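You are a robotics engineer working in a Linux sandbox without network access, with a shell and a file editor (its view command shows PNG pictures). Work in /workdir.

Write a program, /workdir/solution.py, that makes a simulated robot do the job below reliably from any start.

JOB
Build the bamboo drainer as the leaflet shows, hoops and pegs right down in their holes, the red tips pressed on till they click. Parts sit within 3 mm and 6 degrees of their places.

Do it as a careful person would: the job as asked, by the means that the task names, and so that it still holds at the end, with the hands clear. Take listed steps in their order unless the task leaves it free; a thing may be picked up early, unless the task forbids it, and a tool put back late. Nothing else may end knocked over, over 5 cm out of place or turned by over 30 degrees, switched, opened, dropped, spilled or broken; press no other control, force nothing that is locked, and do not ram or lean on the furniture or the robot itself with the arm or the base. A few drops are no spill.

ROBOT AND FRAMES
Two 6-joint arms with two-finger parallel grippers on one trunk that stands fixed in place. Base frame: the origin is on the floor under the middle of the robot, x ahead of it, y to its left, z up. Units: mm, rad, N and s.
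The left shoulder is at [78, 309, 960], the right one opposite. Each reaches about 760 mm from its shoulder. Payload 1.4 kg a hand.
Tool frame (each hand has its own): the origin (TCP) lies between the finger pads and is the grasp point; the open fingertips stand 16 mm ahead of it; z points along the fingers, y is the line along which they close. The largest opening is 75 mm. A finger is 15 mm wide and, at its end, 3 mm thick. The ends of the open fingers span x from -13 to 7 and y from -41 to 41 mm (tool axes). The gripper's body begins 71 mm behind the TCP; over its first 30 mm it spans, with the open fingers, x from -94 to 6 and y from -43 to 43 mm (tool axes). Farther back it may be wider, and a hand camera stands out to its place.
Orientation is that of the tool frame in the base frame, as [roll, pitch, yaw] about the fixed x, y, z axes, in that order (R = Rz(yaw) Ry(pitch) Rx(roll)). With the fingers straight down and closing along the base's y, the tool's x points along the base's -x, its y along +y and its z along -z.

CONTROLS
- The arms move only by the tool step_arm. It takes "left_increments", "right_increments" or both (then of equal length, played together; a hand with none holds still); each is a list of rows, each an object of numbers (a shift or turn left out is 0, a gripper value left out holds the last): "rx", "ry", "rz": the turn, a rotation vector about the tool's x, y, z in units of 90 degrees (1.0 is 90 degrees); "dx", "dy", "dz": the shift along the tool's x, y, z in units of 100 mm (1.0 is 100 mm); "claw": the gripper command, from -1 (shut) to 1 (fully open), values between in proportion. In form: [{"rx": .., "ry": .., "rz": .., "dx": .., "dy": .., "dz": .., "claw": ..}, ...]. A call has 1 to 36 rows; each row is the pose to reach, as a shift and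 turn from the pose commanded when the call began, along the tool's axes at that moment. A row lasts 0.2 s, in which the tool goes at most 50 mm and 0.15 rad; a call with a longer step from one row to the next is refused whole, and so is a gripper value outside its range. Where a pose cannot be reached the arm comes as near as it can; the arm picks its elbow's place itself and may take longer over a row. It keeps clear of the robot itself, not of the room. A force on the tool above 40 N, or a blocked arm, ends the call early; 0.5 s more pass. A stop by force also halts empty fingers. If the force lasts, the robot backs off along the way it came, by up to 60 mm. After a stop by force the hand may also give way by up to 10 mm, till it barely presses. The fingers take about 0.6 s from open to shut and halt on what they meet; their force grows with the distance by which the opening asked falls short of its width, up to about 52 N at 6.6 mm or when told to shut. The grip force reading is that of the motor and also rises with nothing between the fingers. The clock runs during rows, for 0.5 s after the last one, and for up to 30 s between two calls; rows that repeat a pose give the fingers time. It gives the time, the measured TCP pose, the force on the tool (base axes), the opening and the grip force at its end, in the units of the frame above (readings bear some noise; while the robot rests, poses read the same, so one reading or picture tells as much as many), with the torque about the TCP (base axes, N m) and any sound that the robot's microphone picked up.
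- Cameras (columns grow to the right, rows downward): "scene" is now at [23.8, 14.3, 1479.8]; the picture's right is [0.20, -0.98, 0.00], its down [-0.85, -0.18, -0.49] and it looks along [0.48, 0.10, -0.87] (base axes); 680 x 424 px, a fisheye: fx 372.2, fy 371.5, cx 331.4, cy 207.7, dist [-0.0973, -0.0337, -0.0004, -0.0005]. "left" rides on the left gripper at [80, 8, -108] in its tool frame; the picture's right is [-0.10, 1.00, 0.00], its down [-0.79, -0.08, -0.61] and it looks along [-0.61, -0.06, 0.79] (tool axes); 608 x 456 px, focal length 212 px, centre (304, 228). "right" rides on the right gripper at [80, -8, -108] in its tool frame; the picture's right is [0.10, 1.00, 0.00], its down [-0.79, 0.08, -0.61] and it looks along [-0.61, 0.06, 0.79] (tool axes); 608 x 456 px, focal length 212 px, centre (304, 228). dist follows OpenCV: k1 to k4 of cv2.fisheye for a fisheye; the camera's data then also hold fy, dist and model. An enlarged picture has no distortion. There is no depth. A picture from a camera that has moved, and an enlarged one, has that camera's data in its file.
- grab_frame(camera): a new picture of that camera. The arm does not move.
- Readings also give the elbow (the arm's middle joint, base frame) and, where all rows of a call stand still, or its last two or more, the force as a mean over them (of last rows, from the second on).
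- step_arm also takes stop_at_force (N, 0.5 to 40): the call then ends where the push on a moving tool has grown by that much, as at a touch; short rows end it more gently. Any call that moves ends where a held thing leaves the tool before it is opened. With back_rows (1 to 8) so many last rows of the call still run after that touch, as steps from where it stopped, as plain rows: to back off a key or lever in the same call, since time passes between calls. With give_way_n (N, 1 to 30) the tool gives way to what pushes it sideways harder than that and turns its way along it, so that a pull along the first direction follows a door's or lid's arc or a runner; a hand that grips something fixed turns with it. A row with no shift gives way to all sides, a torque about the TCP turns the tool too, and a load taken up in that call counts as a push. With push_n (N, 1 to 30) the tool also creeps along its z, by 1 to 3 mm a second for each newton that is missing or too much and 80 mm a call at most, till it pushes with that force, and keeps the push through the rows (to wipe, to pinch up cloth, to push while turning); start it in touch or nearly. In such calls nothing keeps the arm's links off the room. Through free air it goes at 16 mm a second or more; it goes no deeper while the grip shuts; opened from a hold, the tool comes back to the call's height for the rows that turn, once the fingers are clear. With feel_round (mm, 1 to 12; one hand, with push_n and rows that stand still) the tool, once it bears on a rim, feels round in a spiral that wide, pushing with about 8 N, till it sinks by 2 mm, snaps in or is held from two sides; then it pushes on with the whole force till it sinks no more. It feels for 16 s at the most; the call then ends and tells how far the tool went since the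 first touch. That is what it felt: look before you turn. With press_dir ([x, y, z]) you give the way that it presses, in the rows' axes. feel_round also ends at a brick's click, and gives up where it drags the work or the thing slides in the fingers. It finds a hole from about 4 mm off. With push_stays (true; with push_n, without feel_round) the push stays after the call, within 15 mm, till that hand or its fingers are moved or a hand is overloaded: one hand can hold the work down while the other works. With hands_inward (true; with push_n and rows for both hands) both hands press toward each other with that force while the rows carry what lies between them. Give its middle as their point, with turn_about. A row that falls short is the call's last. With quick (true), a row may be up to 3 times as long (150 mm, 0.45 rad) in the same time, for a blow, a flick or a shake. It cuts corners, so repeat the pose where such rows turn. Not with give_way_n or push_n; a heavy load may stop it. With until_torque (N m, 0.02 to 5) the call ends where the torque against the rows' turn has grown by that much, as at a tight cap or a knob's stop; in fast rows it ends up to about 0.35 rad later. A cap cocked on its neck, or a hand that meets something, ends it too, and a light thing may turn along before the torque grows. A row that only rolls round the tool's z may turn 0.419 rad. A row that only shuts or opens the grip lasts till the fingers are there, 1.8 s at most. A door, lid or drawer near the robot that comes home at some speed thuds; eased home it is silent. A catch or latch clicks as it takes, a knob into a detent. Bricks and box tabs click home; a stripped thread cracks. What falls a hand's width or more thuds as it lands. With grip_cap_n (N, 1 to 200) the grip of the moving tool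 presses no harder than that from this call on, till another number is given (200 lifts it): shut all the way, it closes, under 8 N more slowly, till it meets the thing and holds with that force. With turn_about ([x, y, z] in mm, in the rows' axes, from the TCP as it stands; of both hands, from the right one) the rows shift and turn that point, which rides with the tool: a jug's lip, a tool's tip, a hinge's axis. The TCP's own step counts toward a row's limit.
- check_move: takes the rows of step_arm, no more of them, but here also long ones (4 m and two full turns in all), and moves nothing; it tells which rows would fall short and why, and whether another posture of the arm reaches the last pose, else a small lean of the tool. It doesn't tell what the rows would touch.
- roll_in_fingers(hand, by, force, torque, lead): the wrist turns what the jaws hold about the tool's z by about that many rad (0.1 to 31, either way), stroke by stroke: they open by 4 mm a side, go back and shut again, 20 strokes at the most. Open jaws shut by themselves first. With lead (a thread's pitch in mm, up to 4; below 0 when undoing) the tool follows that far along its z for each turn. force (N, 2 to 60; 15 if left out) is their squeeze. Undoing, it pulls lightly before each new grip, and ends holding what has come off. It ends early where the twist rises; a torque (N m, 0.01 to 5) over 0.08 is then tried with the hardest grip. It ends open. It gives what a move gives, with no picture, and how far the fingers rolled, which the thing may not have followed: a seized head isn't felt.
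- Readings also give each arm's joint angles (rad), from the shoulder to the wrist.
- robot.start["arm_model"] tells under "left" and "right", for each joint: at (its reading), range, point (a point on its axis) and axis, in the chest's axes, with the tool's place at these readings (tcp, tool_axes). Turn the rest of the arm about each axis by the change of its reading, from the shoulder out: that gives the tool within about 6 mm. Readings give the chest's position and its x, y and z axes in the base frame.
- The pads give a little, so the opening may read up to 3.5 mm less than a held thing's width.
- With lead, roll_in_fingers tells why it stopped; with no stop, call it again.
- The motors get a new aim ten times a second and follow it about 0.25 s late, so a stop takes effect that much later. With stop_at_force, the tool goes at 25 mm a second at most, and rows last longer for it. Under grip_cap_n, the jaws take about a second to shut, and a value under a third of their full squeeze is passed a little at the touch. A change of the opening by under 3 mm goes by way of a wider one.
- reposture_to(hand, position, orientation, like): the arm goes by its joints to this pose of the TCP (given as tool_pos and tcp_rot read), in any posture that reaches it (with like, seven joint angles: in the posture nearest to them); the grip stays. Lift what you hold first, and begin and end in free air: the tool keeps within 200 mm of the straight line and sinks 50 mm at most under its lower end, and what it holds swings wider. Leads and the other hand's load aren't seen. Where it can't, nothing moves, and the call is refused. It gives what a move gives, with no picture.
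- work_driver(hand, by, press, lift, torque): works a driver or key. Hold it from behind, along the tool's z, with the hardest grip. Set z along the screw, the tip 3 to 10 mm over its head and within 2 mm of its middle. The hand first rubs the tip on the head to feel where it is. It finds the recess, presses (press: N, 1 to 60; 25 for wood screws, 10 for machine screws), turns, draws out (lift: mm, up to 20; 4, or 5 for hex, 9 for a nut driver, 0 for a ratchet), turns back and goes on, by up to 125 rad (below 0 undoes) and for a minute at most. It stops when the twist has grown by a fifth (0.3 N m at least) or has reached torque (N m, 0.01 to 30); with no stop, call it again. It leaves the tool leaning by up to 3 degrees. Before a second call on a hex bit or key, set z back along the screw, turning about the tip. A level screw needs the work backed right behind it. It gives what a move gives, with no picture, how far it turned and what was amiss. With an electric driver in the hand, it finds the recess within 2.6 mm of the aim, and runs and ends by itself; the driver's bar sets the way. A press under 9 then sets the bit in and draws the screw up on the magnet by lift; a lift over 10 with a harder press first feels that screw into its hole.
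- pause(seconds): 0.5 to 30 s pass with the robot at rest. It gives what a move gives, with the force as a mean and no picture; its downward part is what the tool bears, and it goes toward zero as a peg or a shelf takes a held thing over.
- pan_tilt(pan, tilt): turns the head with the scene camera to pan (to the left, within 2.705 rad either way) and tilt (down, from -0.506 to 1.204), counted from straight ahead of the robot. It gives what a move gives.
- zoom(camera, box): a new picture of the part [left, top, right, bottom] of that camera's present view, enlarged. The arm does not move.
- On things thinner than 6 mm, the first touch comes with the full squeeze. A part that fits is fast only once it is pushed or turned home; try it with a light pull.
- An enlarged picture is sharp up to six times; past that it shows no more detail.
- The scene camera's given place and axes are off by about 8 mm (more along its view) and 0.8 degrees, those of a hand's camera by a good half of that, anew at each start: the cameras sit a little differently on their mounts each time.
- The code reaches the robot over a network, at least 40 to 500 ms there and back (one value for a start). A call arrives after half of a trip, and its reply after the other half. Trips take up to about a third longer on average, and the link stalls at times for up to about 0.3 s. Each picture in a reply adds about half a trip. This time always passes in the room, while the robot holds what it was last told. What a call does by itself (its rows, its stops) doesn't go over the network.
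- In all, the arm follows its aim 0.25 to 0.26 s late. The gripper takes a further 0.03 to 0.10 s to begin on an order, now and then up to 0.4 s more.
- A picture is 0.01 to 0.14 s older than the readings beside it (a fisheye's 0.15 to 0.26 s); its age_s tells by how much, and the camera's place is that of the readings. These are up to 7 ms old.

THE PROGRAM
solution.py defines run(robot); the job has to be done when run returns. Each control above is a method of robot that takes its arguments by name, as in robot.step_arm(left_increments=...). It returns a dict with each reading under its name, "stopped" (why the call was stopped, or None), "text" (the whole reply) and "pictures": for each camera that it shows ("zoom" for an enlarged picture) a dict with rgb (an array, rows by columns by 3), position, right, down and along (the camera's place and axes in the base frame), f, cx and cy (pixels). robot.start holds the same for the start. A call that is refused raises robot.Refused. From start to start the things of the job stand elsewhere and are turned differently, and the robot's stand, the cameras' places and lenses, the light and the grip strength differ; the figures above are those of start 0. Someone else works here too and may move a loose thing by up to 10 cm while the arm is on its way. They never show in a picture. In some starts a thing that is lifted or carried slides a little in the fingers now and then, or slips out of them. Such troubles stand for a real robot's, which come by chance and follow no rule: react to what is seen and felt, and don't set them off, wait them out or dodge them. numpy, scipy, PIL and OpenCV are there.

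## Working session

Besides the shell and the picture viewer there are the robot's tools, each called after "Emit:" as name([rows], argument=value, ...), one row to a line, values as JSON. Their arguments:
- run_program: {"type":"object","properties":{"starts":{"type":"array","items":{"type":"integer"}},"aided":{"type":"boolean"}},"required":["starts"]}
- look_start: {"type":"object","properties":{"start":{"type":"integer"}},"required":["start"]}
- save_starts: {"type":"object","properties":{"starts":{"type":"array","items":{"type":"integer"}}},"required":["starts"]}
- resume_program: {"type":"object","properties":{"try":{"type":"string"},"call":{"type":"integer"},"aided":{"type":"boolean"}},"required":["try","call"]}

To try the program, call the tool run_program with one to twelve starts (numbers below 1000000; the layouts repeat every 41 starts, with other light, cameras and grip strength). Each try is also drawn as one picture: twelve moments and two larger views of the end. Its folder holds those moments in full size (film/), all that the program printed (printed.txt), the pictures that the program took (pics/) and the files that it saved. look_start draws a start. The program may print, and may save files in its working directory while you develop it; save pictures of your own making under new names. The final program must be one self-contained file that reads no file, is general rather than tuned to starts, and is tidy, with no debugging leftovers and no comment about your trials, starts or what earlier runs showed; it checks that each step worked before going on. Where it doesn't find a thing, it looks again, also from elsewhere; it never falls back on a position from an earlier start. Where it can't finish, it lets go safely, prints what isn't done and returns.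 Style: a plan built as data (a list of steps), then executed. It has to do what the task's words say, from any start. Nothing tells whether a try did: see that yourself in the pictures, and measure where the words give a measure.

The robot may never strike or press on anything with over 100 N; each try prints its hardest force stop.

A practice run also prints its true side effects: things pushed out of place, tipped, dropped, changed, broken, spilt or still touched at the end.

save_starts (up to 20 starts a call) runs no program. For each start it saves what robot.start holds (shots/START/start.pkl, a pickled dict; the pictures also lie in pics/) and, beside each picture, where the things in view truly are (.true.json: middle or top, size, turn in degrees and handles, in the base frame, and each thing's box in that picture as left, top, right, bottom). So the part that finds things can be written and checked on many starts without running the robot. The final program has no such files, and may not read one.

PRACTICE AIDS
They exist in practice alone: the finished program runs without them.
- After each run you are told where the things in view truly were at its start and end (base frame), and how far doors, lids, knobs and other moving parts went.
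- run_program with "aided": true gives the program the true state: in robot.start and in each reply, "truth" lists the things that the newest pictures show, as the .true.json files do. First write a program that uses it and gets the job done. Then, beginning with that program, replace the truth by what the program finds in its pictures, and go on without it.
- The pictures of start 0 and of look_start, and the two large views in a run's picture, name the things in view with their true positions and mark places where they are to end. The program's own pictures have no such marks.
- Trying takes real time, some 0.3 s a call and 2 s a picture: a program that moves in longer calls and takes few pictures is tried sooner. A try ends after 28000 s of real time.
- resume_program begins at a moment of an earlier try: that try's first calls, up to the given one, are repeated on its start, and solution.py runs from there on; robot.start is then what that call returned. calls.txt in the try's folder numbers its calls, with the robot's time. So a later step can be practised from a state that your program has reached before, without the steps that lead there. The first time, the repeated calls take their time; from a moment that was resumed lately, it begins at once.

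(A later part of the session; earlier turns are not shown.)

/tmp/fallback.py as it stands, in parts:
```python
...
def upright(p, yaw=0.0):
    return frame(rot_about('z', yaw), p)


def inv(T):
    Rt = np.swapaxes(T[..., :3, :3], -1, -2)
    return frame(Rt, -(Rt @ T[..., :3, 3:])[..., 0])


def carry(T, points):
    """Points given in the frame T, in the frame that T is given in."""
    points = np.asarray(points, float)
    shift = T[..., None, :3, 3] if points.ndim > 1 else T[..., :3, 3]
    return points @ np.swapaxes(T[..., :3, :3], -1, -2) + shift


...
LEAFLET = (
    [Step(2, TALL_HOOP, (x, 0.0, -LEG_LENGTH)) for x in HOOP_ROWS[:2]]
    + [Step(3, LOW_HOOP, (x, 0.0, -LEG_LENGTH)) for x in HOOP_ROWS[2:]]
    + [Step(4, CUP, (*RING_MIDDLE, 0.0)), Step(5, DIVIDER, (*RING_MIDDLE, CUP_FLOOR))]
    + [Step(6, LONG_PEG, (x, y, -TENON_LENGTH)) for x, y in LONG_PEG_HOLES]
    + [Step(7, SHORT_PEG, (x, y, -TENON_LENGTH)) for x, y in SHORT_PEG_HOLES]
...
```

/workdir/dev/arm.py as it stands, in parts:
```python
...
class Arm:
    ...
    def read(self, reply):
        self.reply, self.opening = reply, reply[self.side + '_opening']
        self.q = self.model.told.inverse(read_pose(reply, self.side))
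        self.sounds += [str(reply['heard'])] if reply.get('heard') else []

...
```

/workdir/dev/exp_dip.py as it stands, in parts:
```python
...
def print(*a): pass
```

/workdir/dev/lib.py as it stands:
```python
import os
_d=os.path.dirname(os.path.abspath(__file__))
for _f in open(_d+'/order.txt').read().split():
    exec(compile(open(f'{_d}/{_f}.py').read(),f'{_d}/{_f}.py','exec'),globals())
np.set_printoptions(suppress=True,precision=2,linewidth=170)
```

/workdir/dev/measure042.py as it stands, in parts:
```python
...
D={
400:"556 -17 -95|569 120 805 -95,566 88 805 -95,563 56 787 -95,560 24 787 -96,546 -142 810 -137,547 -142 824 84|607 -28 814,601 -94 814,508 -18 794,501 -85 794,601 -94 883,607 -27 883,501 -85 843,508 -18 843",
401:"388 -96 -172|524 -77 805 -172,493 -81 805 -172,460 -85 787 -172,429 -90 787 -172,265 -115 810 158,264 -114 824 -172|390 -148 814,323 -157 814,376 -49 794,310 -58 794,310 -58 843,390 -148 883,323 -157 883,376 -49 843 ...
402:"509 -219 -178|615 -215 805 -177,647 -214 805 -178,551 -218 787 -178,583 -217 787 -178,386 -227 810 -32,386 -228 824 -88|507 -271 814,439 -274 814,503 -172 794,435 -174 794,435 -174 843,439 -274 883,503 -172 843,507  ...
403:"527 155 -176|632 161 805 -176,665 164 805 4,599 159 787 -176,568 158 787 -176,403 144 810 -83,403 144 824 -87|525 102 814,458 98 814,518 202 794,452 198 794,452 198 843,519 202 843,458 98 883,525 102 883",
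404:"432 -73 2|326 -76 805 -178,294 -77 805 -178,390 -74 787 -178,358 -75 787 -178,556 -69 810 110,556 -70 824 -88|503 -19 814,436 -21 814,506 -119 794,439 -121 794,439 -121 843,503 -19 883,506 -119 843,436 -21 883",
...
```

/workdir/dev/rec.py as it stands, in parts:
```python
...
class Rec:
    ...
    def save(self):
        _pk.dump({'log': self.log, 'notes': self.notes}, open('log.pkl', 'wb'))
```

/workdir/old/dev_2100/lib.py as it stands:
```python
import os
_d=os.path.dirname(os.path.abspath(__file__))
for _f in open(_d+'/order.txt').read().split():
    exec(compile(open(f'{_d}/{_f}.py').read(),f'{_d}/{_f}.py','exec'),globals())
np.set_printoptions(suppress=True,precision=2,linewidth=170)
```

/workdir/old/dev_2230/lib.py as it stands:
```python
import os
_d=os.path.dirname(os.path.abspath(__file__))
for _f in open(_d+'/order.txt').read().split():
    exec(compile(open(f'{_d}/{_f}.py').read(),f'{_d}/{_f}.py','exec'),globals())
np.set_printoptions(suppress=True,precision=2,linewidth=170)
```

View /workdir/ends042.png

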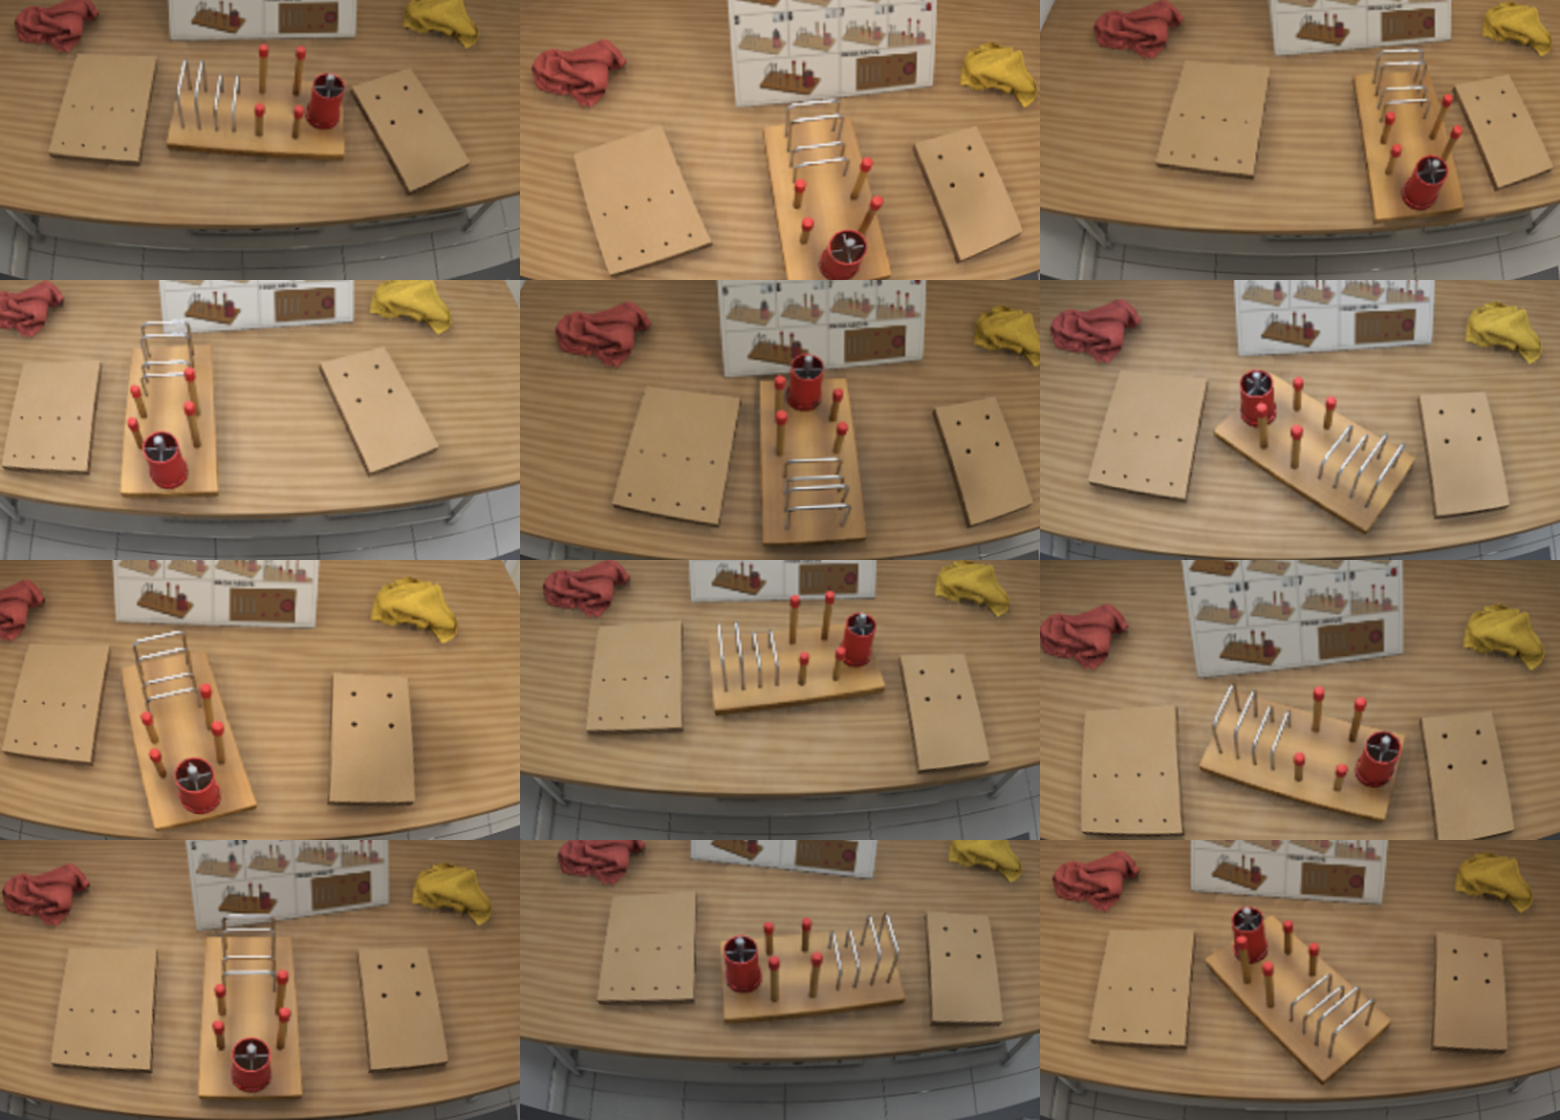

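```bash
cd /workdir; cat > dev/measure042b.py <<'E'
exec(open('dev/measure042.py').read().split('for s,t in D.items():')[0])
rng=np.random.default_rng(0)
for s,t in D.items():
    b,p,r=t.split('|'); b=np.array(b.split(),float); P=[np.array(x.split(),float) for x in (p+','+r).split(',')]
    B=upright([b[0],b[1],765],np.radians(b[2]))
    S=np.array([min((st.spot for st in LEAFLET if st.kind is k),key=lambda q:np.linalg.norm(carry(B,np.array(q)+[0,0,k.height/2])-x[:3])) for k,x in zip(K,P)],float)
    X=np.array([x[:2] for x in P]); n=20000
    c=b+rng.uniform(-.5,.5,(n,3)); T=upright(np.c_[c[:,:2],0*c[:,0]],np.radians(c[:,2]))
    E=carry(inv(T),np.c_[X,0*X[:,0]])[...,:2]-S[:,:2]
    w=np.exp(-0.5*((E[:,6:10]/0.45)**2).sum((1,2))-0.5*((E[:,:4,1]/0.5)**2).sum(1)); w/=w.sum()
    m=np.linalg.norm((w[:,None,None]*E).sum(0),axis=1)
    d=np.linalg.norm(E[:,5]+rng.uniform(-.5,.5,(n,2)),axis=1)
    print(s,'hoops %.1f cup %.1f divider %.1f (P>3: %.2f; from cup %.1f) pegs+tips %.1f'%(m[:4].max(),m[4],m[5],w[d>3].sum(),np.linalg.norm(X[4]-X[5]),m[6:].max()))
E
python3 dev/measure042b.py; cat dev/divoff.py | head -30
```

```text
400 hoops 0.6 cup 1.5 divider 1.5 (P>3: 0.00; from cup 1.0) pegs+tips 1.1
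401 hoops 1.2 cup 0.6 divider 1.7 (P>3: 0.00; from cup 1.4) pegs+tips 0.8
402 hoops 0.6 cup 1.0 divider 2.0 (P>3: 0.01; from cup 1.0) pegs+tips 0.8
403 hoops 1.7 cup 0.7 divider 0.7 (P>3: 0.00; from cup 0.0) pegs+tips 0.9
404 hoops 0.4 cup 1.6 divider 2.6 (P>3: 0.20; from cup 1.0) pegs+tips 0.6
405 hoops 0.5 cup 0.5 divider 1.4 (P>3: 0.00; from cup 1.0) pegs+tips 0.6
406 hoops 1.9 cup 0.6 divider 1.9 (P>3: 0.00; from cup 1.4) pegs+tips 0.2
407 hoops 0.6 cup 0.5 divider 0.7 (P>3: 0.00; from cup 1.0) pegs+tips 0.6
408 hoops 2.3 cup 1.0 divider 2.0 (P>3: 0.00; from cup 1.0) pegs+tips 0.7
409 hoops 1.0 cup 1.3 divider 1.3 (P>3: 0.00; from cup 0.0) pegs+tips 0.8
410 hoops 0.7 cup 0.6 divider 0.6 (P>3: 0.00; from cup 1.0) pegs+tips 0.7
411 hoops 0.4 cup 0.2 divider 1.5 (P>3: 0.00; from cup 1.4) pegs+tips 0.7
import sys,glob; sys.path.insert(0,'dev')
from lib import *
from logs import Log
rows=[]
for a in sys.argv[1:]:
  for d in sorted(glob.glob('runs/'+a+'_*')):
    L=Log(d); truths=[r['truth'] for n,k,r in L.log if r.get('truth')]
    last=lambda name:[x for t in truths for x in t if x['name']==name][-1]
    b=last('drainer base'); B=upright(np.array(b['centre'])+[0,0,7],np.radians(b['yaw']))
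    P,Q=[[0,0]],[b['centre'][:2]]
    for s in LEAFLET:
        if s.kind in (LONG_PEG,SHORT_PEG,LOW_HOOP,TALL_HOOP):
            want=carry(B,np.array(s.spot)+[0,0,s.kind.height/2])
            for t in truths[::-1]:
                c=[x for x in t if x['name'].split()[-1]==s.kind.name.split()[-1] and np.linalg.norm(np.array(x['centre'])-want)<8]
                if c:
                    if c[0].get('tilt',0)==0: P.append(s.spot[:2]); Q.append(c[0]['centre'][:2])
                    break
    if len(P)<6: continue
    P=np.array(P)@[1,1j]; Q=np.array(Q)@[1,1j]; r=np.vdot(P-P.mean(),Q-Q.mean()); r/=abs(r)
    inb=lambda x:(np.array(x['centre'][:2])@[1,1j]-Q.mean())/r+P.mean()-complex(*RING_MIDDLE)
    cup,div=inb(last('cutlery cup')),inb(last('cup divider'))
    out=np.array(last('cutlery cup')['centre'][:2])@[1,1j]-complex(78,309); out/=abs(out)
    rows.append((cup,div,cup*r/out,(div-cup)*r/out,(div-cup)*r))
R=np.array(rows)
f=lambda z:'mean (%.2f %.2f) sd (%.2f %.2f) |mean| %.2f max %.2f'%(z.real.mean(),z.imag.mean(),z.real.std(),z.imag.std(),abs(z).mean(),abs(z).max())
print(len(R)); print('cup in base   ',f(R[:,0])); print('div in base   ',f(R[:,1])); print('cup radial    ',f(R[:,2])); print('div-cup radial',f(R[:,3])); print('div-cup base  ',f(R[:,1]-R[:,0])); print('div-cup world ',f(R[:,4]))
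print(np.sort(abs(R[:,1]))[::-1][:12].round(1))
print(truths[-1][0])
```

Emit:
run_program(starts=[412,413,414,417,418,420,422,423,428,433,435,436])

```text
start 412: the program ran to its end; ended at 1250 s after 732 calls; force stops 0; side effects: none; picture: runs/043_start412/film.png
truly, at the start (base frame, mm): drainer base middle [431.0, 0.0, 758.0], turned -174.0 degrees; tall plate hoop middle [338.0, 257.0, 801.0], turned -80.0 degrees; tall plate hoop middle [353.0, 170.0, 801.0], turned -80.0 degrees; low plate hoop middle [331.0, 301.0, 783.0], turned -80.0 degrees; low plate hoop middle [345.0, 214.0, 783.0], turned -80.0 degrees; cutlery cup middle [473.0, 326.0, 805.0], turned -64.0 degrees; cup divider middle [458.0, 218.0, 815.0], turned 3.0 degrees; long cup peg middle [473.0, -320.0, 810.0], turned -83.0 degrees; long cup peg middle [482.0, -390.0, 810.0], turned -83.0 degrees; short cup peg middle [409.0, -329.0, 790.0], turned -83.0 degrees; short cup peg middle [418.0, -398.0, 790.0], turned -83.0 degrees; peg tip middle [347.0, -309.0, 770.0], turned 22.0 degrees; peg tip middle [379.0, -420.0, 770.0], turned 73.0 degrees; peg tip middle [293.0, -343.0, 770.0], turned 97.0 degrees; peg tip middle [302.0, -413.0, 770.0], turned 97.0 degrees; hoop packing middle [401.0, 246.0, 750.0], turned -80.0 degrees
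truly, at the end (base frame, mm): drainer base middle [431.0, 0.0, 758.0], turned -174.0 degrees; tall plate hoop middle [568.0, 15.0, 805.0], turned -174.0 degrees; tall plate hoop middle [536.0, 12.0, 805.0], turned -174.0 degrees; low plate hoop middle [504.0, 8.0, 787.0], turned -174.0 degrees; low plate hoop middle [472.0, 5.0, 787.0], turned -174.0 degrees; cutlery cup middle [307.0, -15.0, 810.0], turned 54.0 degrees; cup divider middle [308.0, -16.0, 824.0], turned -84.0 degrees; long cup peg middle [431.0, -52.0, 814.0], turned -89.0 degrees; long cup peg middle [365.0, -59.0, 814.0], turned -9.0 degrees; short cup peg middle [421.0, 48.0, 794.0], turned -16.0 degrees; short cup peg middle [354.0, 40.0, 794.0], turned -49.0 degrees; peg tip middle [421.0, 48.0, 843.0], turned 97.0 degrees; peg tip middle [354.0, 40.0, 843.0], turned 115.0 degrees; peg tip middle [365.0, -59.0, 883.0], turned 23.0 degrees; peg tip middle [431.0, -52.0, 883.0], turned 88.0 degrees; peg packing middle [392.0, -366.0, 750.0], turned -83.0 degrees
The drainer is built.

start 413: the program ran to its end; ended at 1270 s after 742 calls; force stops 0; side effects: none; picture: runs/043_start413/film.png
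truly, at the start (base frame, mm): drainer base middle [485.0, -19.0, 758.0], turned -108.0 degrees; tall plate hoop middle [384.0, 311.0, 801.0], turned -86.0 degrees; tall plate hoop middle [391.0, 224.0, 801.0], turned -86.0 degrees; low plate hoop middle [381.0, 355.0, 783.0], turned -86.0 degrees; low plate hoop middle [387.0, 267.0, 783.0], turned -86.0 degrees; cutlery cup middle [547.0, 326.0, 805.0], turned -176.0 degrees; cup divider middle [524.0, 255.0, 815.0], turned -86.0 degrees; long cup peg middle [546.0, -301.0, 810.0], turned -90.0 degrees; long cup peg middle [547.0, -371.0, 810.0], turned -90.0 degrees; short cup peg middle [481.0, -301.0, 790.0], turned -90.0 degrees; short cup peg middle [482.0, -371.0, 790.0], turned -90.0 degrees; peg tip middle [416.0, -301.0, 770.0], turned 90.0 degrees; peg tip middle [417.0, -371.0, 770.0], turned 90.0 degrees; peg tip middle [364.0, -302.0, 770.0], turned 90.0 degrees; peg tip middle [382.0, -366.0, 770.0], turned 63.0 degrees; peg packing middle [461.0, -336.0, 750.0], turned -90.0 degrees
truly, at the end (base frame, mm): drainer base middle [485.0, -19.0, 758.0], turned -108.0 degrees; tall plate hoop middle [528.0, 112.0, 805.0], turned -108.0 degrees; tall plate hoop middle [518.0, 82.0, 805.0], turned -108.0 degrees; low plate hoop middle [498.0, 21.0, 787.0], turned -108.0 degrees; low plate hoop middle [508.0, 52.0, 787.0], turned -108.0 degrees; cutlery cup middle [449.0, -138.0, 810.0], turned 92.0 degrees; cup divider middle [450.0, -139.0, 824.0], turned -109.0 degrees; long cup peg middle [533.0, -39.0, 814.0], turned -63.0 degrees; long cup peg middle [513.0, -103.0, 814.0], turned -58.0 degrees; short cup peg middle [438.0, -8.0, 794.0], turned -44.0 degrees; short cup peg middle [418.0,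 -72.0, 794.0], turned 143.0 degrees; peg tip middle [533.0, -39.0, 883.0], turned 164.0 degrees; peg tip middle [438.0, -8.0, 843.0], turned -146.0 degrees; peg tip middle [513.0, -103.0, 883.0], turned -51.0 degrees; peg tip middle [418.0, -72.0, 843.0], turned 131.0 degrees
The drainer is built.

start 414: the program ran to its end; ended at 1286 s after 734 calls; force stops 0; side effects: none; picture: runs/043_start414/film.png
truly, at the start (base frame, mm): drainer base middle [486.0, 112.0, 758.0], turned -164.0 degrees; tall plate hoop middle [414.0, 424.0, 801.0], turned -91.0 degrees; tall plate hoop middle [413.0, 336.0, 801.0], turned -91.0 degrees; low plate hoop middle [415.0, 468.0, 783.0], turned -91.0 degrees; low plate hoop middle [414.0, 380.0, 783.0], turned -91.0 degrees; cutlery cup middle [549.0, 445.0, 805.0], turned -91.0 degrees; cup divider middle [509.0, 345.0, 815.0], turned 116.0 degrees; long cup peg middle [571.0, -179.0, 810.0], turned -97.0 degrees; long cup peg middle [562.0, -248.0, 810.0], turned -97.0 degrees; short cup peg middle [506.0, -171.0, 790.0], turned -97.0 degrees; short cup peg middle [498.0, -241.0, 790.0], turned -97.0 degrees; peg tip middle [442.0, -164.0, 770.0], turned 83.0 degrees; peg tip middle [457.0, -259.0, 770.0], turned 1.0 degrees; peg tip middle [404.0, -146.0, 770.0], turned -36.0 degrees; peg tip middle [382.0, -227.0, 770.0], turned 83.0 degrees; hoop packing middle [474.0, 401.0, 750.0], turned -91.0 degrees
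truly, at the end (base frame, mm): drainer base middle [486.0, 112.0, 758.0], turned -164.0 degrees; tall plate hoop middle [619.0, 151.0, 805.0], turned -164.0 degrees; tall plate hoop middle [587.0, 142.0, 805.0], turned -164.0 degrees; low plate hoop middle [557.0, 133.0, 787.0], turned -164.0 degrees; low plate hoop middle [526.0, 124.0, 787.0], turned -164.0 degrees; cutlery cup middle [367.0, 76.0, 810.0], turned 15.0 degrees; cup divider middle [366.0, 77.0, 824.0], turned 16.0 degrees; long cup peg middle [432.0, 42.0, 814.0], turned -46.0 degrees; long cup peg middle [496.0, 62.0, 814.0], turned -63.0 degrees; short cup peg middle [468.0, 157.0, 794.0], turned -69.0 degrees; short cup peg middle [404.0, 138.0, 794.0], turned -19.0 degrees; peg tip middle [496.0, 62.0, 883.0], turned 159.0 degrees; peg tip middle [468.0, 157.0, 843.0], turned 102.0 degrees; peg tip middle [404.0, 138.0, 843.0], turned -61.0 degrees; peg tip middle [432.0, 42.0, 883.0], turned -167.0 degrees
Once more: stopped in row 34 (right hand): the held thing left the tool.
The drainer is built.

start 417: the program ran to its end; ended at 1403 s after 764 calls; force stops 0; side effects: none; picture: runs/043_start417/film.png
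truly, at the start (base frame, mm): drainer base middle [499.0, 0.0, 758.0], turned -93.0 degrees; tall plate hoop middle [387.0, 317.0, 801.0], turned -91.0 degrees; tall plate hoop middle [386.0, 229.0, 801.0], turned -91.0 degrees; low plate hoop middle [388.0, 361.0, 783.0], turned -91.0 degrees; low plate hoop middle [387.0, 273.0, 783.0], turned -91.0 degrees; cutlery cup middle [523.0, 338.0, 805.0], turned -91.0 degrees; cup divider middle [491.0, 257.0, 815.0], turned 34.0 degrees; long cup peg middle [502.0, -264.0, 810.0], turned -91.0 degrees; long cup peg middle [501.0, -334.0, 810.0], turned -91.0 degrees; short cup peg middle [437.0, -264.0, 790.0], turned -91.0 degrees; short cup peg middle [436.0, -334.0, 790.0], turned -91.0 degrees; peg tip middle [385.0, -247.0, 770.0], turned 115.0 degrees; peg tip middle [398.0, -333.0, 770.0], turned -4.0 degrees; peg tip middle [320.0, -263.0, 770.0], turned 89.0 degrees; peg tip middle [319.0, -333.0, 770.0], turned 89.0 degrees; peg packing middle [417.0, -298.0, 750.0], turned -91.0 degrees
truly, at the end (base frame, mm): drainer base middle [499.0, 0.0, 758.0], turned -93.0 degrees; tall plate hoop middle [506.0, 141.0, 805.0], turned -93.0 degrees; tall plate hoop middle [504.0, 107.0, 805.0], turned -93.0 degrees; low plate hoop middle [501.0, 43.0, 787.0], turned -93.0 degrees; low plate hoop middle [502.0, 75.0, 787.0], turned -93.0 degrees; cutlery cup middle [495.0, -124.0, 810.0], turned -164.0 degrees; cup divider middle [496.0, -125.0, 824.0], turned -5.0 degrees; long cup peg middle [548.0, -74.0, 814.0], turned -83.0 degrees; long cup peg middle [551.0, -7.0, 814.0], turned -52.0 degrees; short cup peg middle [451.0, -2.0, 794.0], turned -28.0 degrees; short cup peg middle [448.0, -70.0, 794.0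], turned 17.0 degrees; peg tip middle [548.0, -74.0, 883.0], turned 73.0 degrees; peg tip middle [551.0, -7.0, 883.0], turned -25.0 degrees; peg tip middle [448.0, -70.0, 843.0], turned -164.0 degrees; peg tip middle [451.0, -2.0, 843.0], turned -167.0 degrees
The drainer is built.

start 418: the program ran to its end; ended at 1397 s after 766 calls; force stops 0; side effects: none; picture: runs/043_start418/film.png
truly, at the start (base frame, mm): drainer base middle [358.0, -18.0, 758.0], turned 76.0 degrees; tall plate hoop middle [332.0, 317.0, 801.0], turned -95.0 degrees; tall plate hoop middle [325.0, 229.0, 801.0], turned -95.0 degrees; low plate hoop middle [335.0, 361.0, 783.0], turned -95.0 degrees; low plate hoop middle [328.0, 273.0, 783.0], turned -95.0 degrees; cutlery cup middle [468.0, 329.0, 805.0], turned -95.0 degrees; cup divider middle [461.0, 239.0, 815.0], turned -95.0 degrees; long cup peg middle [426.0, -282.0, 810.0], turned -75.0 degrees; long cup peg middle [444.0, -350.0, 810.0], turned -75.0 degrees; short cup peg middle [363.0, -299.0, 790.0], turned -75.0 degrees; short cup peg middle [381.0, -367.0, 790.0], turned -75.0 degrees; peg tip middle [309.0, -282.0, 770.0], turned 41.0 degrees; peg tip middle [309.0, -395.0, 770.0], turned 72.0 degrees; peg tip middle [250.0, -303.0, 770.0], turned -154.0 degrees; peg tip middle [268.0, -397.0, 770.0], turned 105.0 degrees; peg packing middle [353.0, -338.0, 750.0], turned -75.0 degrees
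truly, at the end (base frame, mm): drainer base middle [358.0, -18.0, 758.0], turned 76.0 degrees; tall plate hoop middle [326.0, -150.0, 805.0], turned -104.0 degrees; tall plate hoop middle [333.0, -121.0, 805.0], turned -104.0 degrees; low plate hoop middle [348.0, -59.0, 787.0], turned -104.0 degrees; low plate hoop middle [340.0, -90.0, 787.0], turned -104.0 degrees; cutlery cup middle [386.0, 103.0, 810.0], turned -125.0 degrees; cup divider middle [386.0, 104.0, 824.0], turned -105.0 degrees; long cup peg middle [326.0, 64.0, 814.0], turned 140.0 degrees; long cup peg middle [309.0, -1.0, 814.0], turned -48.0 degrees; short cup peg middle [422.0, 40.0, 794.0], turned 134.0 degrees; short cup peg middle [406.0, -25.0, 794.0], turned -180.0 degrees; peg tip middle [422.0, 40.0, 843.0], turned 38.0 degrees; peg tip middle [326.0, 64.0, 883.0], turned -21.0 degrees; peg tip middle [309.0, -1.0, 883.0], turned 2.0 degrees; peg tip middle [406.0, -25.0, 843.0], turned 66.0 degrees; peg packing middle [353.0, -339.0, 750.0], turned -75.0 degrees
The drainer is built.

start 420: the program ran to its end; ended at 1321 s after 760 calls; force stops 0; side effects: none; picture: runs/043_start420/film.png
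truly, at the start (base frame, mm): drainer base middle [483.0, 67.0, 758.0], turned -91.0 degrees; tall plate hoop middle [458.0, 393.0, 801.0], turned -81.0 degrees; tall plate hoop middle [471.0, 306.0, 801.0], turned -81.0 degrees; low plate hoop middle [451.0, 437.0, 783.0], turned -81.0 degrees; low plate hoop middle [465.0, 350.0, 783.0], turned -81.0 degrees; cutlery cup middle [557.0, 435.0, 805.0], turned -162.0 degrees; cup divider middle [571.0, 361.0, 815.0], turned 111.0 degrees; long cup peg middle [569.0, -182.0, 810.0], turned -82.0 degrees; long cup peg middle [579.0, -251.0, 810.0], turned -82.0 degrees; short cup peg middle [505.0, -192.0, 790.0], turned -82.0 degrees; short cup peg middle [515.0, -261.0, 790.0], turned -82.0 degrees; peg tip middle [440.0, -201.0, 770.0], turned 98.0 degrees; peg tip middle [446.0, -301.0, 770.0], turned -30.0 degrees; peg tip middle [402.0, -207.0, 770.0], turned 63.0 degrees; peg tip middle [410.0, -309.0, 770.0], turned 104.0 degrees; hoop packing middle [521.0, 381.0, 750.0], turned -81.0 degrees
truly, at the end (base frame, mm): drainer base middle [483.0, 67.0, 758.0], turned -91.0 degrees; tall plate hoop middle [485.0, 173.0, 805.0], turned -91.0 degrees; tall plate hoop middle [486.0, 205.0, 805.0], turned -91.0 degrees; low plate hoop middle [485.0, 141.0, 787.0], turned -91.0 degrees; low plate hoop middle [484.0, 109.0, 787.0], turned -91.0 degrees; cutlery cup middle [483.0, -57.0, 810.0], turned 104.0 degrees; cup divider middle [484.0, -58.0, 824.0], turned 88.0 degrees; long cup peg middle [533.0, -6.0, 814.0], turned -81.0 degrees; long cup peg middle [535.0, 61.0, 814.0], turned -45.0 degrees; short cup peg middle [434.0, -4.0, 794.0], turned 144.0 degrees; short cup peg middle [435.0, 63.0, 794.0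], turned -16.0 degrees; peg tip middle [533.0, -6.0, 883.0], turned 68.0 degrees; peg tip middle [435.0, 63.0, 843.0], turned -20.0 degrees; peg tip middle [535.0, 61.0, 883.0], turned 117.0 degrees; peg tip middle [434.0, -4.0, 843.0], turned -26.0 degrees
The drainer is built.

start 422: the program ran to its end; ended at 1487 s after 828 calls; force stops 0; side effects: none; picture: runs/043_start422/film.png
truly, at the start (base frame, mm): drainer base middle [529.0, -75.0, 758.0], turned 99.0 degrees; tall plate hoop middle [421.0, 264.0, 801.0], turned -87.0 degrees; tall plate hoop middle [426.0, 176.0, 801.0], turned -87.0 degrees; low plate hoop middle [419.0, 308.0, 783.0], turned -87.0 degrees; low plate hoop middle [424.0, 220.0, 783.0], turned -87.0 degrees; cutlery cup middle [522.0, 305.0, 805.0], turned 53.0 degrees; cup divider middle [559.0, 204.0, 815.0], turned -87.0 degrees; long cup peg middle [571.0, -370.0, 810.0], turned -95.0 degrees; long cup peg middle [565.0, -439.0, 810.0], turned -95.0 degrees; short cup peg middle [506.0, -364.0, 790.0], turned -95.0 degrees; short cup peg middle [500.0, -433.0, 790.0], turned -95.0 degrees; peg tip middle [442.0, -358.0, 770.0], turned 85.0 degrees; peg tip middle [438.0, -442.0, 770.0], turned 66.0 degrees; peg tip middle [390.0, -353.0, 770.0], turned 85.0 degrees; peg tip middle [383.0, -423.0, 770.0], turned 85.0 degrees; hoop packing middle [482.0, 245.0, 750.0], turned -87.0 degrees
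truly, at the end (base frame, mm): drainer base middle [529.0, -75.0, 758.0], turned 99.0 degrees; tall plate hoop middle [552.0, -214.0, 805.0], turned -81.0 degrees; tall plate hoop middle [547.0, -182.0, 805.0], turned -81.0 degrees; low plate hoop middle [536.0, -116.0, 787.0], turned -81.0 degrees; low plate hoop middle [541.0, -148.0, 787.0], turned -81.0 degrees; cutlery cup middle [506.0, 47.0, 810.0], turned 171.0 degrees; cup divider middle [507.0, 46.0, 824.0], turned -81.0 degrees; long cup peg middle [466.0, -12.0, 814.0], turned -50.0 degrees; long cup peg middle [477.0, -79.0, 814.0], turned -49.0 degrees; short cup peg middle [576.0, -62.0, 794.0], turned -33.0 degrees; short cup peg middle [564.0, 4.0, 794.0], turned -47.0 degrees; peg tip middle [576.0, -62.0, 843.0], turned 71.0 degrees; peg tip middle [564.0, 4.0, 843.0], turned 97.0 degrees; peg tip middle [466.0, -12.0, 883.0], turned -70.0 degrees; peg tip middle [477.0, -79.0, 883.0], turned 75.0 degrees
The drainer is built.

start 423: the program ran to its end; ended at 1445 s after 792 calls; force stops 0; side effects: none; picture: runs/043_start423/film.png
truly, at the start (base frame, mm): drainer base middle [427.0, 8.0, 758.0], turned 153.0 degrees; tall plate hoop middle [347.0, 346.0, 801.0], turned -90.0 degrees; tall plate hoop middle [348.0, 258.0, 801.0], turned -90.0 degrees; low plate hoop middle [347.0, 390.0, 783.0], turned -90.0 degrees; low plate hoop middle [347.0, 302.0, 783.0], turned -90.0 degrees; cutlery cup middle [453.0, 374.0, 805.0], turned 111.0 degrees; cup divider middle [493.0, 258.0, 815.0], turned -33.0 degrees; long cup peg middle [480.0, -229.0, 810.0], turned -72.0 degrees; long cup peg middle [502.0, -295.0, 810.0], turned -72.0 degrees; short cup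 peg middle [418.0, -249.0, 790.0], turned -72.0 degrees; short cup peg middle [440.0, -315.0, 790.0], turned -72.0 degrees; peg tip middle [357.0, -269.0, 770.0], turned 108.0 degrees; peg tip middle [379.0, -336.0, 770.0], turned 108.0 degrees; peg tip middle [307.0, -286.0, 770.0], turned 108.0 degrees; peg tip middle [343.0, -377.0, 770.0], turned 97.0 degrees; hoop packing middle [407.0, 324.0, 750.0], turned -90.0 degrees
truly, at the end (base frame, mm): drainer base middle [427.0, 8.0, 758.0], turned 153.0 degrees; tall plate hoop middle [522.0, -41.0, 805.0], turned -27.0 degrees; tall plate hoop middle [550.0, -56.0, 805.0], turned -27.0 degrees; low plate hoop middle [495.0, -27.0, 787.0], turned -27.0 degrees; low plate hoop middle [465.0, -11.0, 787.0], turned -27.0 degrees; cutlery cup middle [316.0, 63.0, 810.0], turned -111.0 degrees; cup divider middle [316.0, 63.0, 824.0], turned -27.0 degrees; long cup peg middle [400.0, -36.0, 814.0], turned -41.0 degrees; long cup peg middle [340.0, -6.0, 814.0], turned -8.0 degrees; short cup peg middle [386.0, 83.0, 794.0], turned -42.0 degrees; short cup peg middle [445.0, 53.0, 794.0], turned -39.0 degrees; peg tip middle [445.0, 53.0, 843.0], turned 176.0 degrees; peg tip middle [400.0, -36.0, 883.0], turned 91.0 degrees; peg tip middle [340.0, -6.0, 883.0], turned -139.0 degrees; peg tip middle [386.0, 83.0, 843.0], turned -21.0 degrees
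Once more: the hand does not see the cup where it was.
The drainer is built.

start 428: the program ran to its end; ended at 1616 s after 766 calls; force stops 0; side effects: none; picture: runs/043_start428/film.png
truly, at the start (base frame, mm): drainer base middle [490.0, -132.0, 758.0], turned 11.0 degrees; tall plate hoop middle [409.0, 190.0, 801.0], turned -93.0 degrees; tall plate hoop middle [404.0, 102.0, 801.0], turned -93.0 degrees; low plate hoop middle [411.0, 234.0, 783.0], turned -93.0 degrees; low plate hoop middle [407.0, 146.0, 783.0], turned -93.0 degrees; cutlery cup middle [520.0, 203.0, 805.0], turned -68.0 degrees; cup divider middle [540.0, 116.0, 815.0], turned -93.0 degrees; long cup peg middle [530.0, -378.0, 810.0], turned -84.0 degrees; long cup peg middle [538.0, -447.0, 810.0], turned -84.0 degrees; short cup peg middle [465.0, -385.0, 790.0], turned -84.0 degrees; short cup peg middle [473.0, -454.0, 790.0], turned -84.0 degrees; peg tip middle [401.0, -392.0, 770.0], turned 96.0 degrees; peg tip middle [408.0, -461.0, 770.0], turned 96.0 degrees; peg tip middle [349.0, -398.0, 770.0], turned 96.0 degrees; peg tip middle [360.0, -496.0, 770.0], turned 96.0 degrees; peg packing middle [449.0, -422.0, 750.0], turned -84.0 degrees
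truly, at the end (base frame, mm): drainer base middle [490.0, -132.0, 758.0], turned 11.0 degrees; tall plate hoop middle [386.0, -153.0, 805.0], turned -169.0 degrees; tall plate hoop middle [354.0, -158.0, 805.0], turned -169.0 degrees; low plate hoop middle [417.0, -146.0, 787.0], turned -169.0 degrees; low plate hoop middle [448.0, -140.0, 787.0], turned -169.0 degrees; cutlery cup middle [611.0, -107.0, 810.0], turned -59.0 degrees; cup divider middle [612.0, -107.0, 824.0], turned -79.0 degrees; long cup peg middle [550.0, -67.0, 814.0], turned -29.0 degrees; long cup peg middle [485.0, -80.0, 814.0], turned -39.0 degrees; short cup peg middle [570.0, -165.0, 794.0], turned 101.0 degrees; short cup peg middle [504.0, -178.0, 794.0], turned 127.0 degrees; peg tip middle [504.0, -178.0, 843.0], turned -48.0 degrees; peg tip middle [550.0, -67.0, 883.0], turned 93.0 degrees; peg tip middle [485.0, -80.0, 883.0], turned -22.0 degrees; peg tip middle [570.0, -165.0, 843.0], turned 108.0 degrees; peg packing middle [448.0, -422.0, 750.0], turned -83.0 degrees
The drainer is built.

start 433: the program ran to its end; ended at 1157 s after 680 calls; force stops 0; side effects: none; picture: runs/043_start433/film.png
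truly, at the start (base frame, mm): drainer base middle [426.0, -31.0, 758.0], turned -91.0 degrees; tall plate hoop middle [354.0, 286.0, 801.0], turned -69.0 degrees; tall plate hoop middle [385.0, 203.0, 801.0], turned -69.0 degrees; low plate hoop middle [338.0, 327.0, 783.0], turned -69.0 degrees; low plate hoop middle [369.0, 244.0, 783.0], turned -69.0 degrees; cutlery cup middle [462.0, 363.0, 805.0], turned -179.0 degrees; cup divider middle [523.0, 287.0, 815.0], turned -140.0 degrees; long cup peg middle [452.0, -271.0, 810.0], turned -81.0 degrees; long cup peg middle [463.0, -340.0, 810.0], turned -81.0 degrees; short cup peg middle [387.0, -281.0, 790.0], turned -81.0 degrees; short cup peg middle [398.0, -350.0, 790.0], turned -81.0 degrees; peg tip middle [323.0, -291.0, 770.0], turned 99.0 degrees; peg tip middle [334.0, -361.0, 770.0], turned 99.0 degrees; peg tip middle [272.0, -300.0, 770.0], turned 99.0 degrees; peg tip middle [283.0, -369.0, 770.0], turned 99.0 degrees; hoop packing middle [418.0, 286.0, 750.0], turned -69.0 degrees
truly, at the end (base frame, mm): drainer base middle [426.0, -31.0, 758.0], turned -91.0 degrees; tall plate hoop middle [428.0, 75.0, 805.0], turned -91.0 degrees; tall plate hoop middle [428.0, 107.0, 805.0], turned -91.0 degrees; low plate hoop middle [427.0, 43.0, 787.0], turned -91.0 degrees; low plate hoop middle [427.0, 11.0, 787.0], turned -91.0 degrees; cutlery cup middle [426.0, -155.0, 810.0], turned 75.0 degrees; cup divider middle [426.0, -156.0, 824.0], turned 179.0 degrees; long cup peg middle [478.0, -37.0, 814.0], turned -48.0 degrees; long cup peg middle [477.0, -104.0, 814.0], turned -60.0 degrees; short cup peg middle [378.0, -35.0, 794.0], turned -127.0 degrees; short cup peg middle [377.0, -102.0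, 794.0], turned 36.0 degrees; peg tip middle [477.0, -104.0, 883.0], turned 88.0 degrees; peg tip middle [478.0, -37.0, 883.0], turned 72.0 degrees; peg tip middle [377.0, -102.0, 843.0], turned -141.0 degrees; peg tip middle [378.0, -35.0, 843.0], turned 58.0 degrees
The drainer is built.

start 435: the program ran to its end; ended at 1637 s after 784 calls; force stops 0; side effects: none; picture: runs/043_start435/film.png
truly, at the start (base frame, mm): drainer base middle [489.0, -121.0, 758.0], turned 82.0 degrees; tall plate hoop middle [418.0, 210.0, 801.0], turned -91.0 degrees; tall plate hoop middle [417.0, 122.0, 801.0], turned -91.0 degrees; low plate hoop middle [418.0, 254.0, 783.0], turned -91.0 degrees; low plate hoop middle [418.0, 166.0, 783.0], turned -91.0 degrees; cutlery cup middle [553.0, 232.0, 805.0], turned -91.0 degrees; cup divider middle [518.0, 157.0, 815.0], turned -16.0 degrees; long cup peg middle [571.0, -403.0, 810.0], turned -92.0 degrees; long cup peg middle [569.0, -473.0, 810.0], turned -92.0 degrees; short cup peg middle [506.0, -401.0, 790.0], turned -92.0 degrees; short cup peg middle [504.0, -471.0, 790.0], turned -92.0 degrees; peg tip middle [470.0, -372.0, 770.0], turned -76.0 degrees; peg tip middle [440.0, -470.0, 770.0], turned 88.0 degrees; peg tip middle [400.0, -405.0, 770.0], turned -154.0 degrees; peg tip middle [391.0, -493.0, 770.0], turned 146.0 degrees; peg packing middle [485.0, -436.0, 750.0], turned -92.0 degrees
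truly, at the end (base frame, mm): drainer base middle [489.0, -121.0, 758.0], turned 82.0 degrees; tall plate hoop middle [471.0, -258.0, 805.0], turned -98.0 degrees; tall plate hoop middle [475.0, -226.0, 805.0], turned -98.0 degrees; low plate hoop middle [480.0, -195.0, 787.0], turned -98.0 degrees; low plate hoop middle [484.0, -163.0, 787.0], turned -98.0 degrees; cutlery cup middle [503.0, 2.0, 810.0], turned -142.0 degrees; cup divider middle [502.0, 2.0, 824.0], turned -8.0 degrees; long cup peg middle [447.0, -43.0, 814.0], turned -54.0 degrees; long cup peg middle [438.0, -109.0, 814.0], turned -42.0 degrees; short cup peg middle [538.0, -123.0, 794.0], turned -49.0 degrees; short cup peg middle [546.0, -56.0, 794.0], turned -62.0 degrees; peg tip middle [546.0, -56.0, 843.0], turned -71.0 degrees; peg tip middle [438.0, -109.0, 883.0], turned 143.0 degrees; peg tip middle [538.0, -123.0, 843.0], turned -139.0 degrees; peg tip middle [447.0, -43.0, 883.0], turned -144.0 degrees
The drainer is built.

start 436: the program ran to its end; ended at 1341 s after 726 calls; force stops 0; side effects: none; picture: runs/043_start436/film.png
truly, at the start (base frame, mm): drainer base middle [496.0, 35.0, 758.0], turned -88.0 degrees; tall plate hoop middle [353.0, 365.0, 801.0], turned -83.0 degrees; tall plate hoop middle [364.0, 278.0, 801.0], turned -83.0 degrees; low plate hoop middle [347.0, 409.0, 783.0], turned -83.0 degrees; low plate hoop middle [358.0, 321.0, 783.0], turned -83.0 degrees; cutlery cup middle [510.0, 419.0, 805.0], turned -152.0 degrees; cup divider middle [484.0, 318.0, 815.0], turned -173.0 degrees; long cup peg middle [487.0, -230.0, 810.0], turned -60.0 degrees; long cup peg middle [522.0, -291.0, 810.0], turned -60.0 degrees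; short cup peg middle [431.0, -263.0, 790.0], turned -60.0 degrees; short cup peg middle [466.0, -323.0, 790.0], turned -60.0 degrees; peg tip middle [374.0, -295.0, 770.0], turned 120.0 degrees; peg tip middle [429.0, -337.0, 770.0], turned -41.0 degrees; peg tip middle [331.0, -293.0, 770.0], turned 168.0 degrees; peg tip middle [385.0, -383.0, 770.0], turned -112.0 degrees; peg packing middle [431.0, -303.0, 750.0], turned -60.0 degrees
truly, at the end (base frame, mm): drainer base middle [496.0, 35.0, 758.0], turned -88.0 degrees; tall plate hoop middle [492.0, 172.0, 805.0], turned -88.0 degrees; tall plate hoop middle [494.0, 141.0, 805.0], turned -88.0 degrees; low plate hoop middle [494.0, 109.0, 787.0], turned -88.0 degrees; low plate hoop middle [495.0, 77.0, 787.0], turned -88.0 degrees; cutlery cup middle [502.0, -90.0, 810.0], turned 171.0 degrees; cup divider middle [502.0, -90.0, 824.0], turned 92.0 degrees; long cup peg middle [551.0, -36.0, 814.0], turned -47.0 degrees; long cup peg middle [548.0, 31.0, 814.0], turned -34.0 degrees; short cup peg middle [448.0, 29.0, 794.0], turned -5.0 degrees; short cup peg middle [451.0, -39.0, 794.0], turned 53.0 degrees; peg tip middle [448.0, 28.0, 843.0], turned 88.0 degrees; peg tip middle [548.0, 31.0, 883.0], turned -58.0 degrees; peg tip middle [451.0, -39.0, 843.0], turned 16.0 degrees; peg tip middle [551.0, -36.0, 883.0], turned -9.0 degrees
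The drainer is built.
```

```bash
cd /workdir; md5sum solution.py runs/043_start436/solution.py
cat > dev/measure043.py <<'E'
exec(open('dev/measure042.py').read().split('for s,t in D.items():')[0])
D={
412:"431 0 -174|568 15 805 -174,536 12 805 -174,504 8 787 -174,472 5 787 -174,307 -15 810 54,308 -16 824 -84|431 -52 814,365 -59 814,421 48 794,354 40 794,421 48 843,354 40 843,365 -59 883,431 -52 883",
413:"485 -19 -108|528 112 805 -108,518 82 805 -108,498 21 787 -108,508 52 787 -108,449 -138 810 92,450 -139 824 -109|533 -39 814,513 -103 814,438 -8 794,418 -72 794,533 -39 883,438 -8 843,513 -103 883,418 -72 843",
414:"486 112 -164|619 151 805 -164,587 142 805 -164,557 133 787 -164,526 124 787 -164,367 76 810 15,366 77 824 16|432 42 814,496 62 814,468 157 794,404 138 794,496 62 883,468 157 843,404 138 843,432 42 883",
417:"499 0 -93|506 141 805 -93,504 107 805 -93,501 43 787 -93,502 75 787 -93,495 -124 810 -164,496 -125 824 -5|548 -74 814,551 -7 814,451 -2 794,448 -70 794,548 -74 883,551 -7 883,448 -70 843,451 -2 843",
418:"358 -18 76|326 -150 805 -104,333 -121 805 -104,348 -59 787 -104,340 -90 787 -104,386 103 810 -125,386 104 824 -105|326 64 814,309 -1 814,422 40 794,406 -25 794,422 40 843,326 64 883,309 -1 883,406 -25 843",
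420:"483 67 -91|485 173 805 -91,486 205 805 -91,485 141 787 -91,484 109 787 -91,483 -57 810 104,484 -58 824 88|533 -6 814,535 61 814,434 -4 794,435 63 794,533 -6 883,435 63 843,535 61 883,434 -4 843",
422:"529 -75 99|552 -214 805 -81,547 -182 805 -81,536 -116 787 -81,541 -148 787 -81,506 47 810 171,507 46 824 -81|466 -12 814,477 -79 814,576 -62 794,564 4 794,576 -62 843,564 4 843,466 -12 883,477 -79 883",
423:"427 8 153|522 -41 805 -27,550 -56 805 -27,495 -27 787 -27,465 -11 787 -27,316 63 810 -111,316 63 824 -27|400 -36 814,340 -6 814,386 83 794,445 53 794,445 53 843,400 -36 883,340 -6 883,386 83 843",
428:"490 -132 11|386 -153 805 -169,354 -158 805 -169,417 -146 787 -169,448 -140 787 -169,611 -107 810 -59,612 -107 824 -79|550 -67 814,485 -80 814,570 -165 794,504 -178 794,504 -178 843,550 -67 883,485 -80 883,570 -165 843",
433:"426 -31 -91|428 75 805 -91,428 107 805 -91,427 43 787 -91,427 11 787 -91,426 -155 810 75,426 -156 824 179|478 -37 814,477 -104 814,378 -35 794,377 -102 794,477 -104 883,478 -37 883,377 -102 843,378 -35 843",
435:"489 -121 82|471 -258 805 -98,475 -226 805 -98,480 -195 787 -98,484 -163 787 -98,503 2 810 -142,502 2 824 -8|447 -43 814,438 -109 814,538 -123 794,546 -56 794,546 -56 843,438 -109 883,538 -123 843,447 -43 883",
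436:"496 35 -88|492 172 805 -88,494 141 805 -88,494 109 787 -88,495 77 787 -88,502 -90 810 171,502 -90 824 92|551 -36 814,548 31 814,448 29 794,451 -39 794,448 28 843,548 31 883,451 -39 843,551 -36 883"}
exec('for s,t in D.items():'+open('dev/measure042.py').read().split('for s,t in D.items():')[1])
exec('rng='+open('dev/measure042b.py').read().split('rng=')[1])
E
python3 dev/measure043.py; grep -v "step_arm$\|zoom$\|pan_tilt$\|grab_frame$\|pause$" runs/043_start414/calls.txt | head; cat dev/bycall.py
python3 - <<'E'
from PIL import Image
import glob
M=Image.new('RGB',(3*520,4*280))
for i,d in enumerate(sorted(glob.glob('/workdir/runs/043_*'))):
    im=Image.open(sorted(glob.glob(d+'/film/*'))[-1]); W,H=im.size
    M.paste(im.crop((int(W*.2),int(H*.42),int(W*.8),int(H*.93))).resize((520,280),Image.LANCZOS),(520*(i%3),280*(i//3)))
M.save('/workdir/ends043.png')
E
```

```text
767c7e0d389a2e9dc539d5427c400130  solution.py
767c7e0d389a2e9dc539d5427c400130  runs/043_start436/solution.py
412 places 14 worst 1.8 mm (short peg) worst turn 0
413 places 14 worst 2.2 mm (divider) worst turn 1
414 places 14 worst 2.2 mm (divider) worst turn 0
417 places 14 worst 3.1 mm (tall hoop) worst turn 2
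418 places 14 worst 2.5 mm (tall hoop) worst turn 1
420 places 14 worst 1.8 mm (long peg) worst turn 1
422 places 14 worst 2.9 mm (tall hoop) worst turn 0
423 places 14 worst 2.4 mm (low hoop) worst turn 0
428 places 14 worst 1.6 mm (short peg) worst turn 0
433 places 14 worst 1.6 mm (long peg) worst turn 0
435 places 14 worst 2.0 mm (divider) worst turn 0
436 places 14 worst 2.0 mm (long peg) worst turn 0
412 hoops 0.6 cup 1.1 divider 1.0 (P>3: 0.00; from cup 1.4) pegs+tips 0.6
413 hoops 0.7 cup 1.2 divider 2.3 (P>3: 0.03; from cup 1.4) pegs+tips 0.5
414 hoops 0.9 cup 1.2 divider 2.6 (P>3: 0.14; from cup 1.4) pegs+tips 1.0
417 hoops 3.1 cup 0.7 divider 1.6 (P>3: 0.00; from cup 1.4) pegs+tips 0.6
418 hoops 2.3 cup 0.7 divider 1.7 (P>3: 0.00; from cup 1.0) pegs+tips 0.9
420 hoops 0.4 cup 0.6 divider 2.0 (P>3: 0.00; from cup 1.4) pegs+tips 0.6
422 hoops 3.0 cup 0.8 divider 0.8 (P>3: 0.00; from cup 1.4) pegs+tips 0.6
423 hoops 2.0 cup 0.7 divider 0.7 (P>3: 0.00; from cup 0.0) pegs+tips 0.7
428 hoops 0.8 cup 1.0 divider 1.5 (P>3: 0.00; from cup 1.0) pegs+tips 0.4
433 hoops 0.3 cup 0.3 divider 1.2 (P>3: 0.00; from cup 1.0) pegs+tips 0.3
435 hoops 0.8 cup 0.6 divider 1.5 (P>3: 0.00; from cup 1.0) pegs+tips 0.7
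436 hoops 0.9 cup 1.3 divider 1.3 (P>3: 0.00; from cup 0.0) pegs+tips 0.8
# bycall.py RUN out cols width call...   pictures of a plain run by call number
import sys,glob,os; sys.path.insert(0,'dev')
from mont import mont; import cv2
d='runs/'+sys.argv[1]
calls=[int(l.split()[0]) for l in open(d+'/calls.txt') if 'zoom' in l]
files=sorted(glob.glob(d+'/pics/*_zoom.png'),key=lambda f:int(os.path.basename(f).split('_')[0]))
assert len(calls)==len(files),(len(calls),len(files))
m=dict(zip(calls,files)); ims=[]
for n in map(int,sys.argv[5:]):
    im=cv2.imread(m[n])[:,:,::-1].copy(); cv2.putText(im,str(n),(5,30),0,1,(255,255,0),2); ims.append(im)
mont(ims,sys.argv[2],int(sys.argv[3]),int(sys.argv[4]),False)
```

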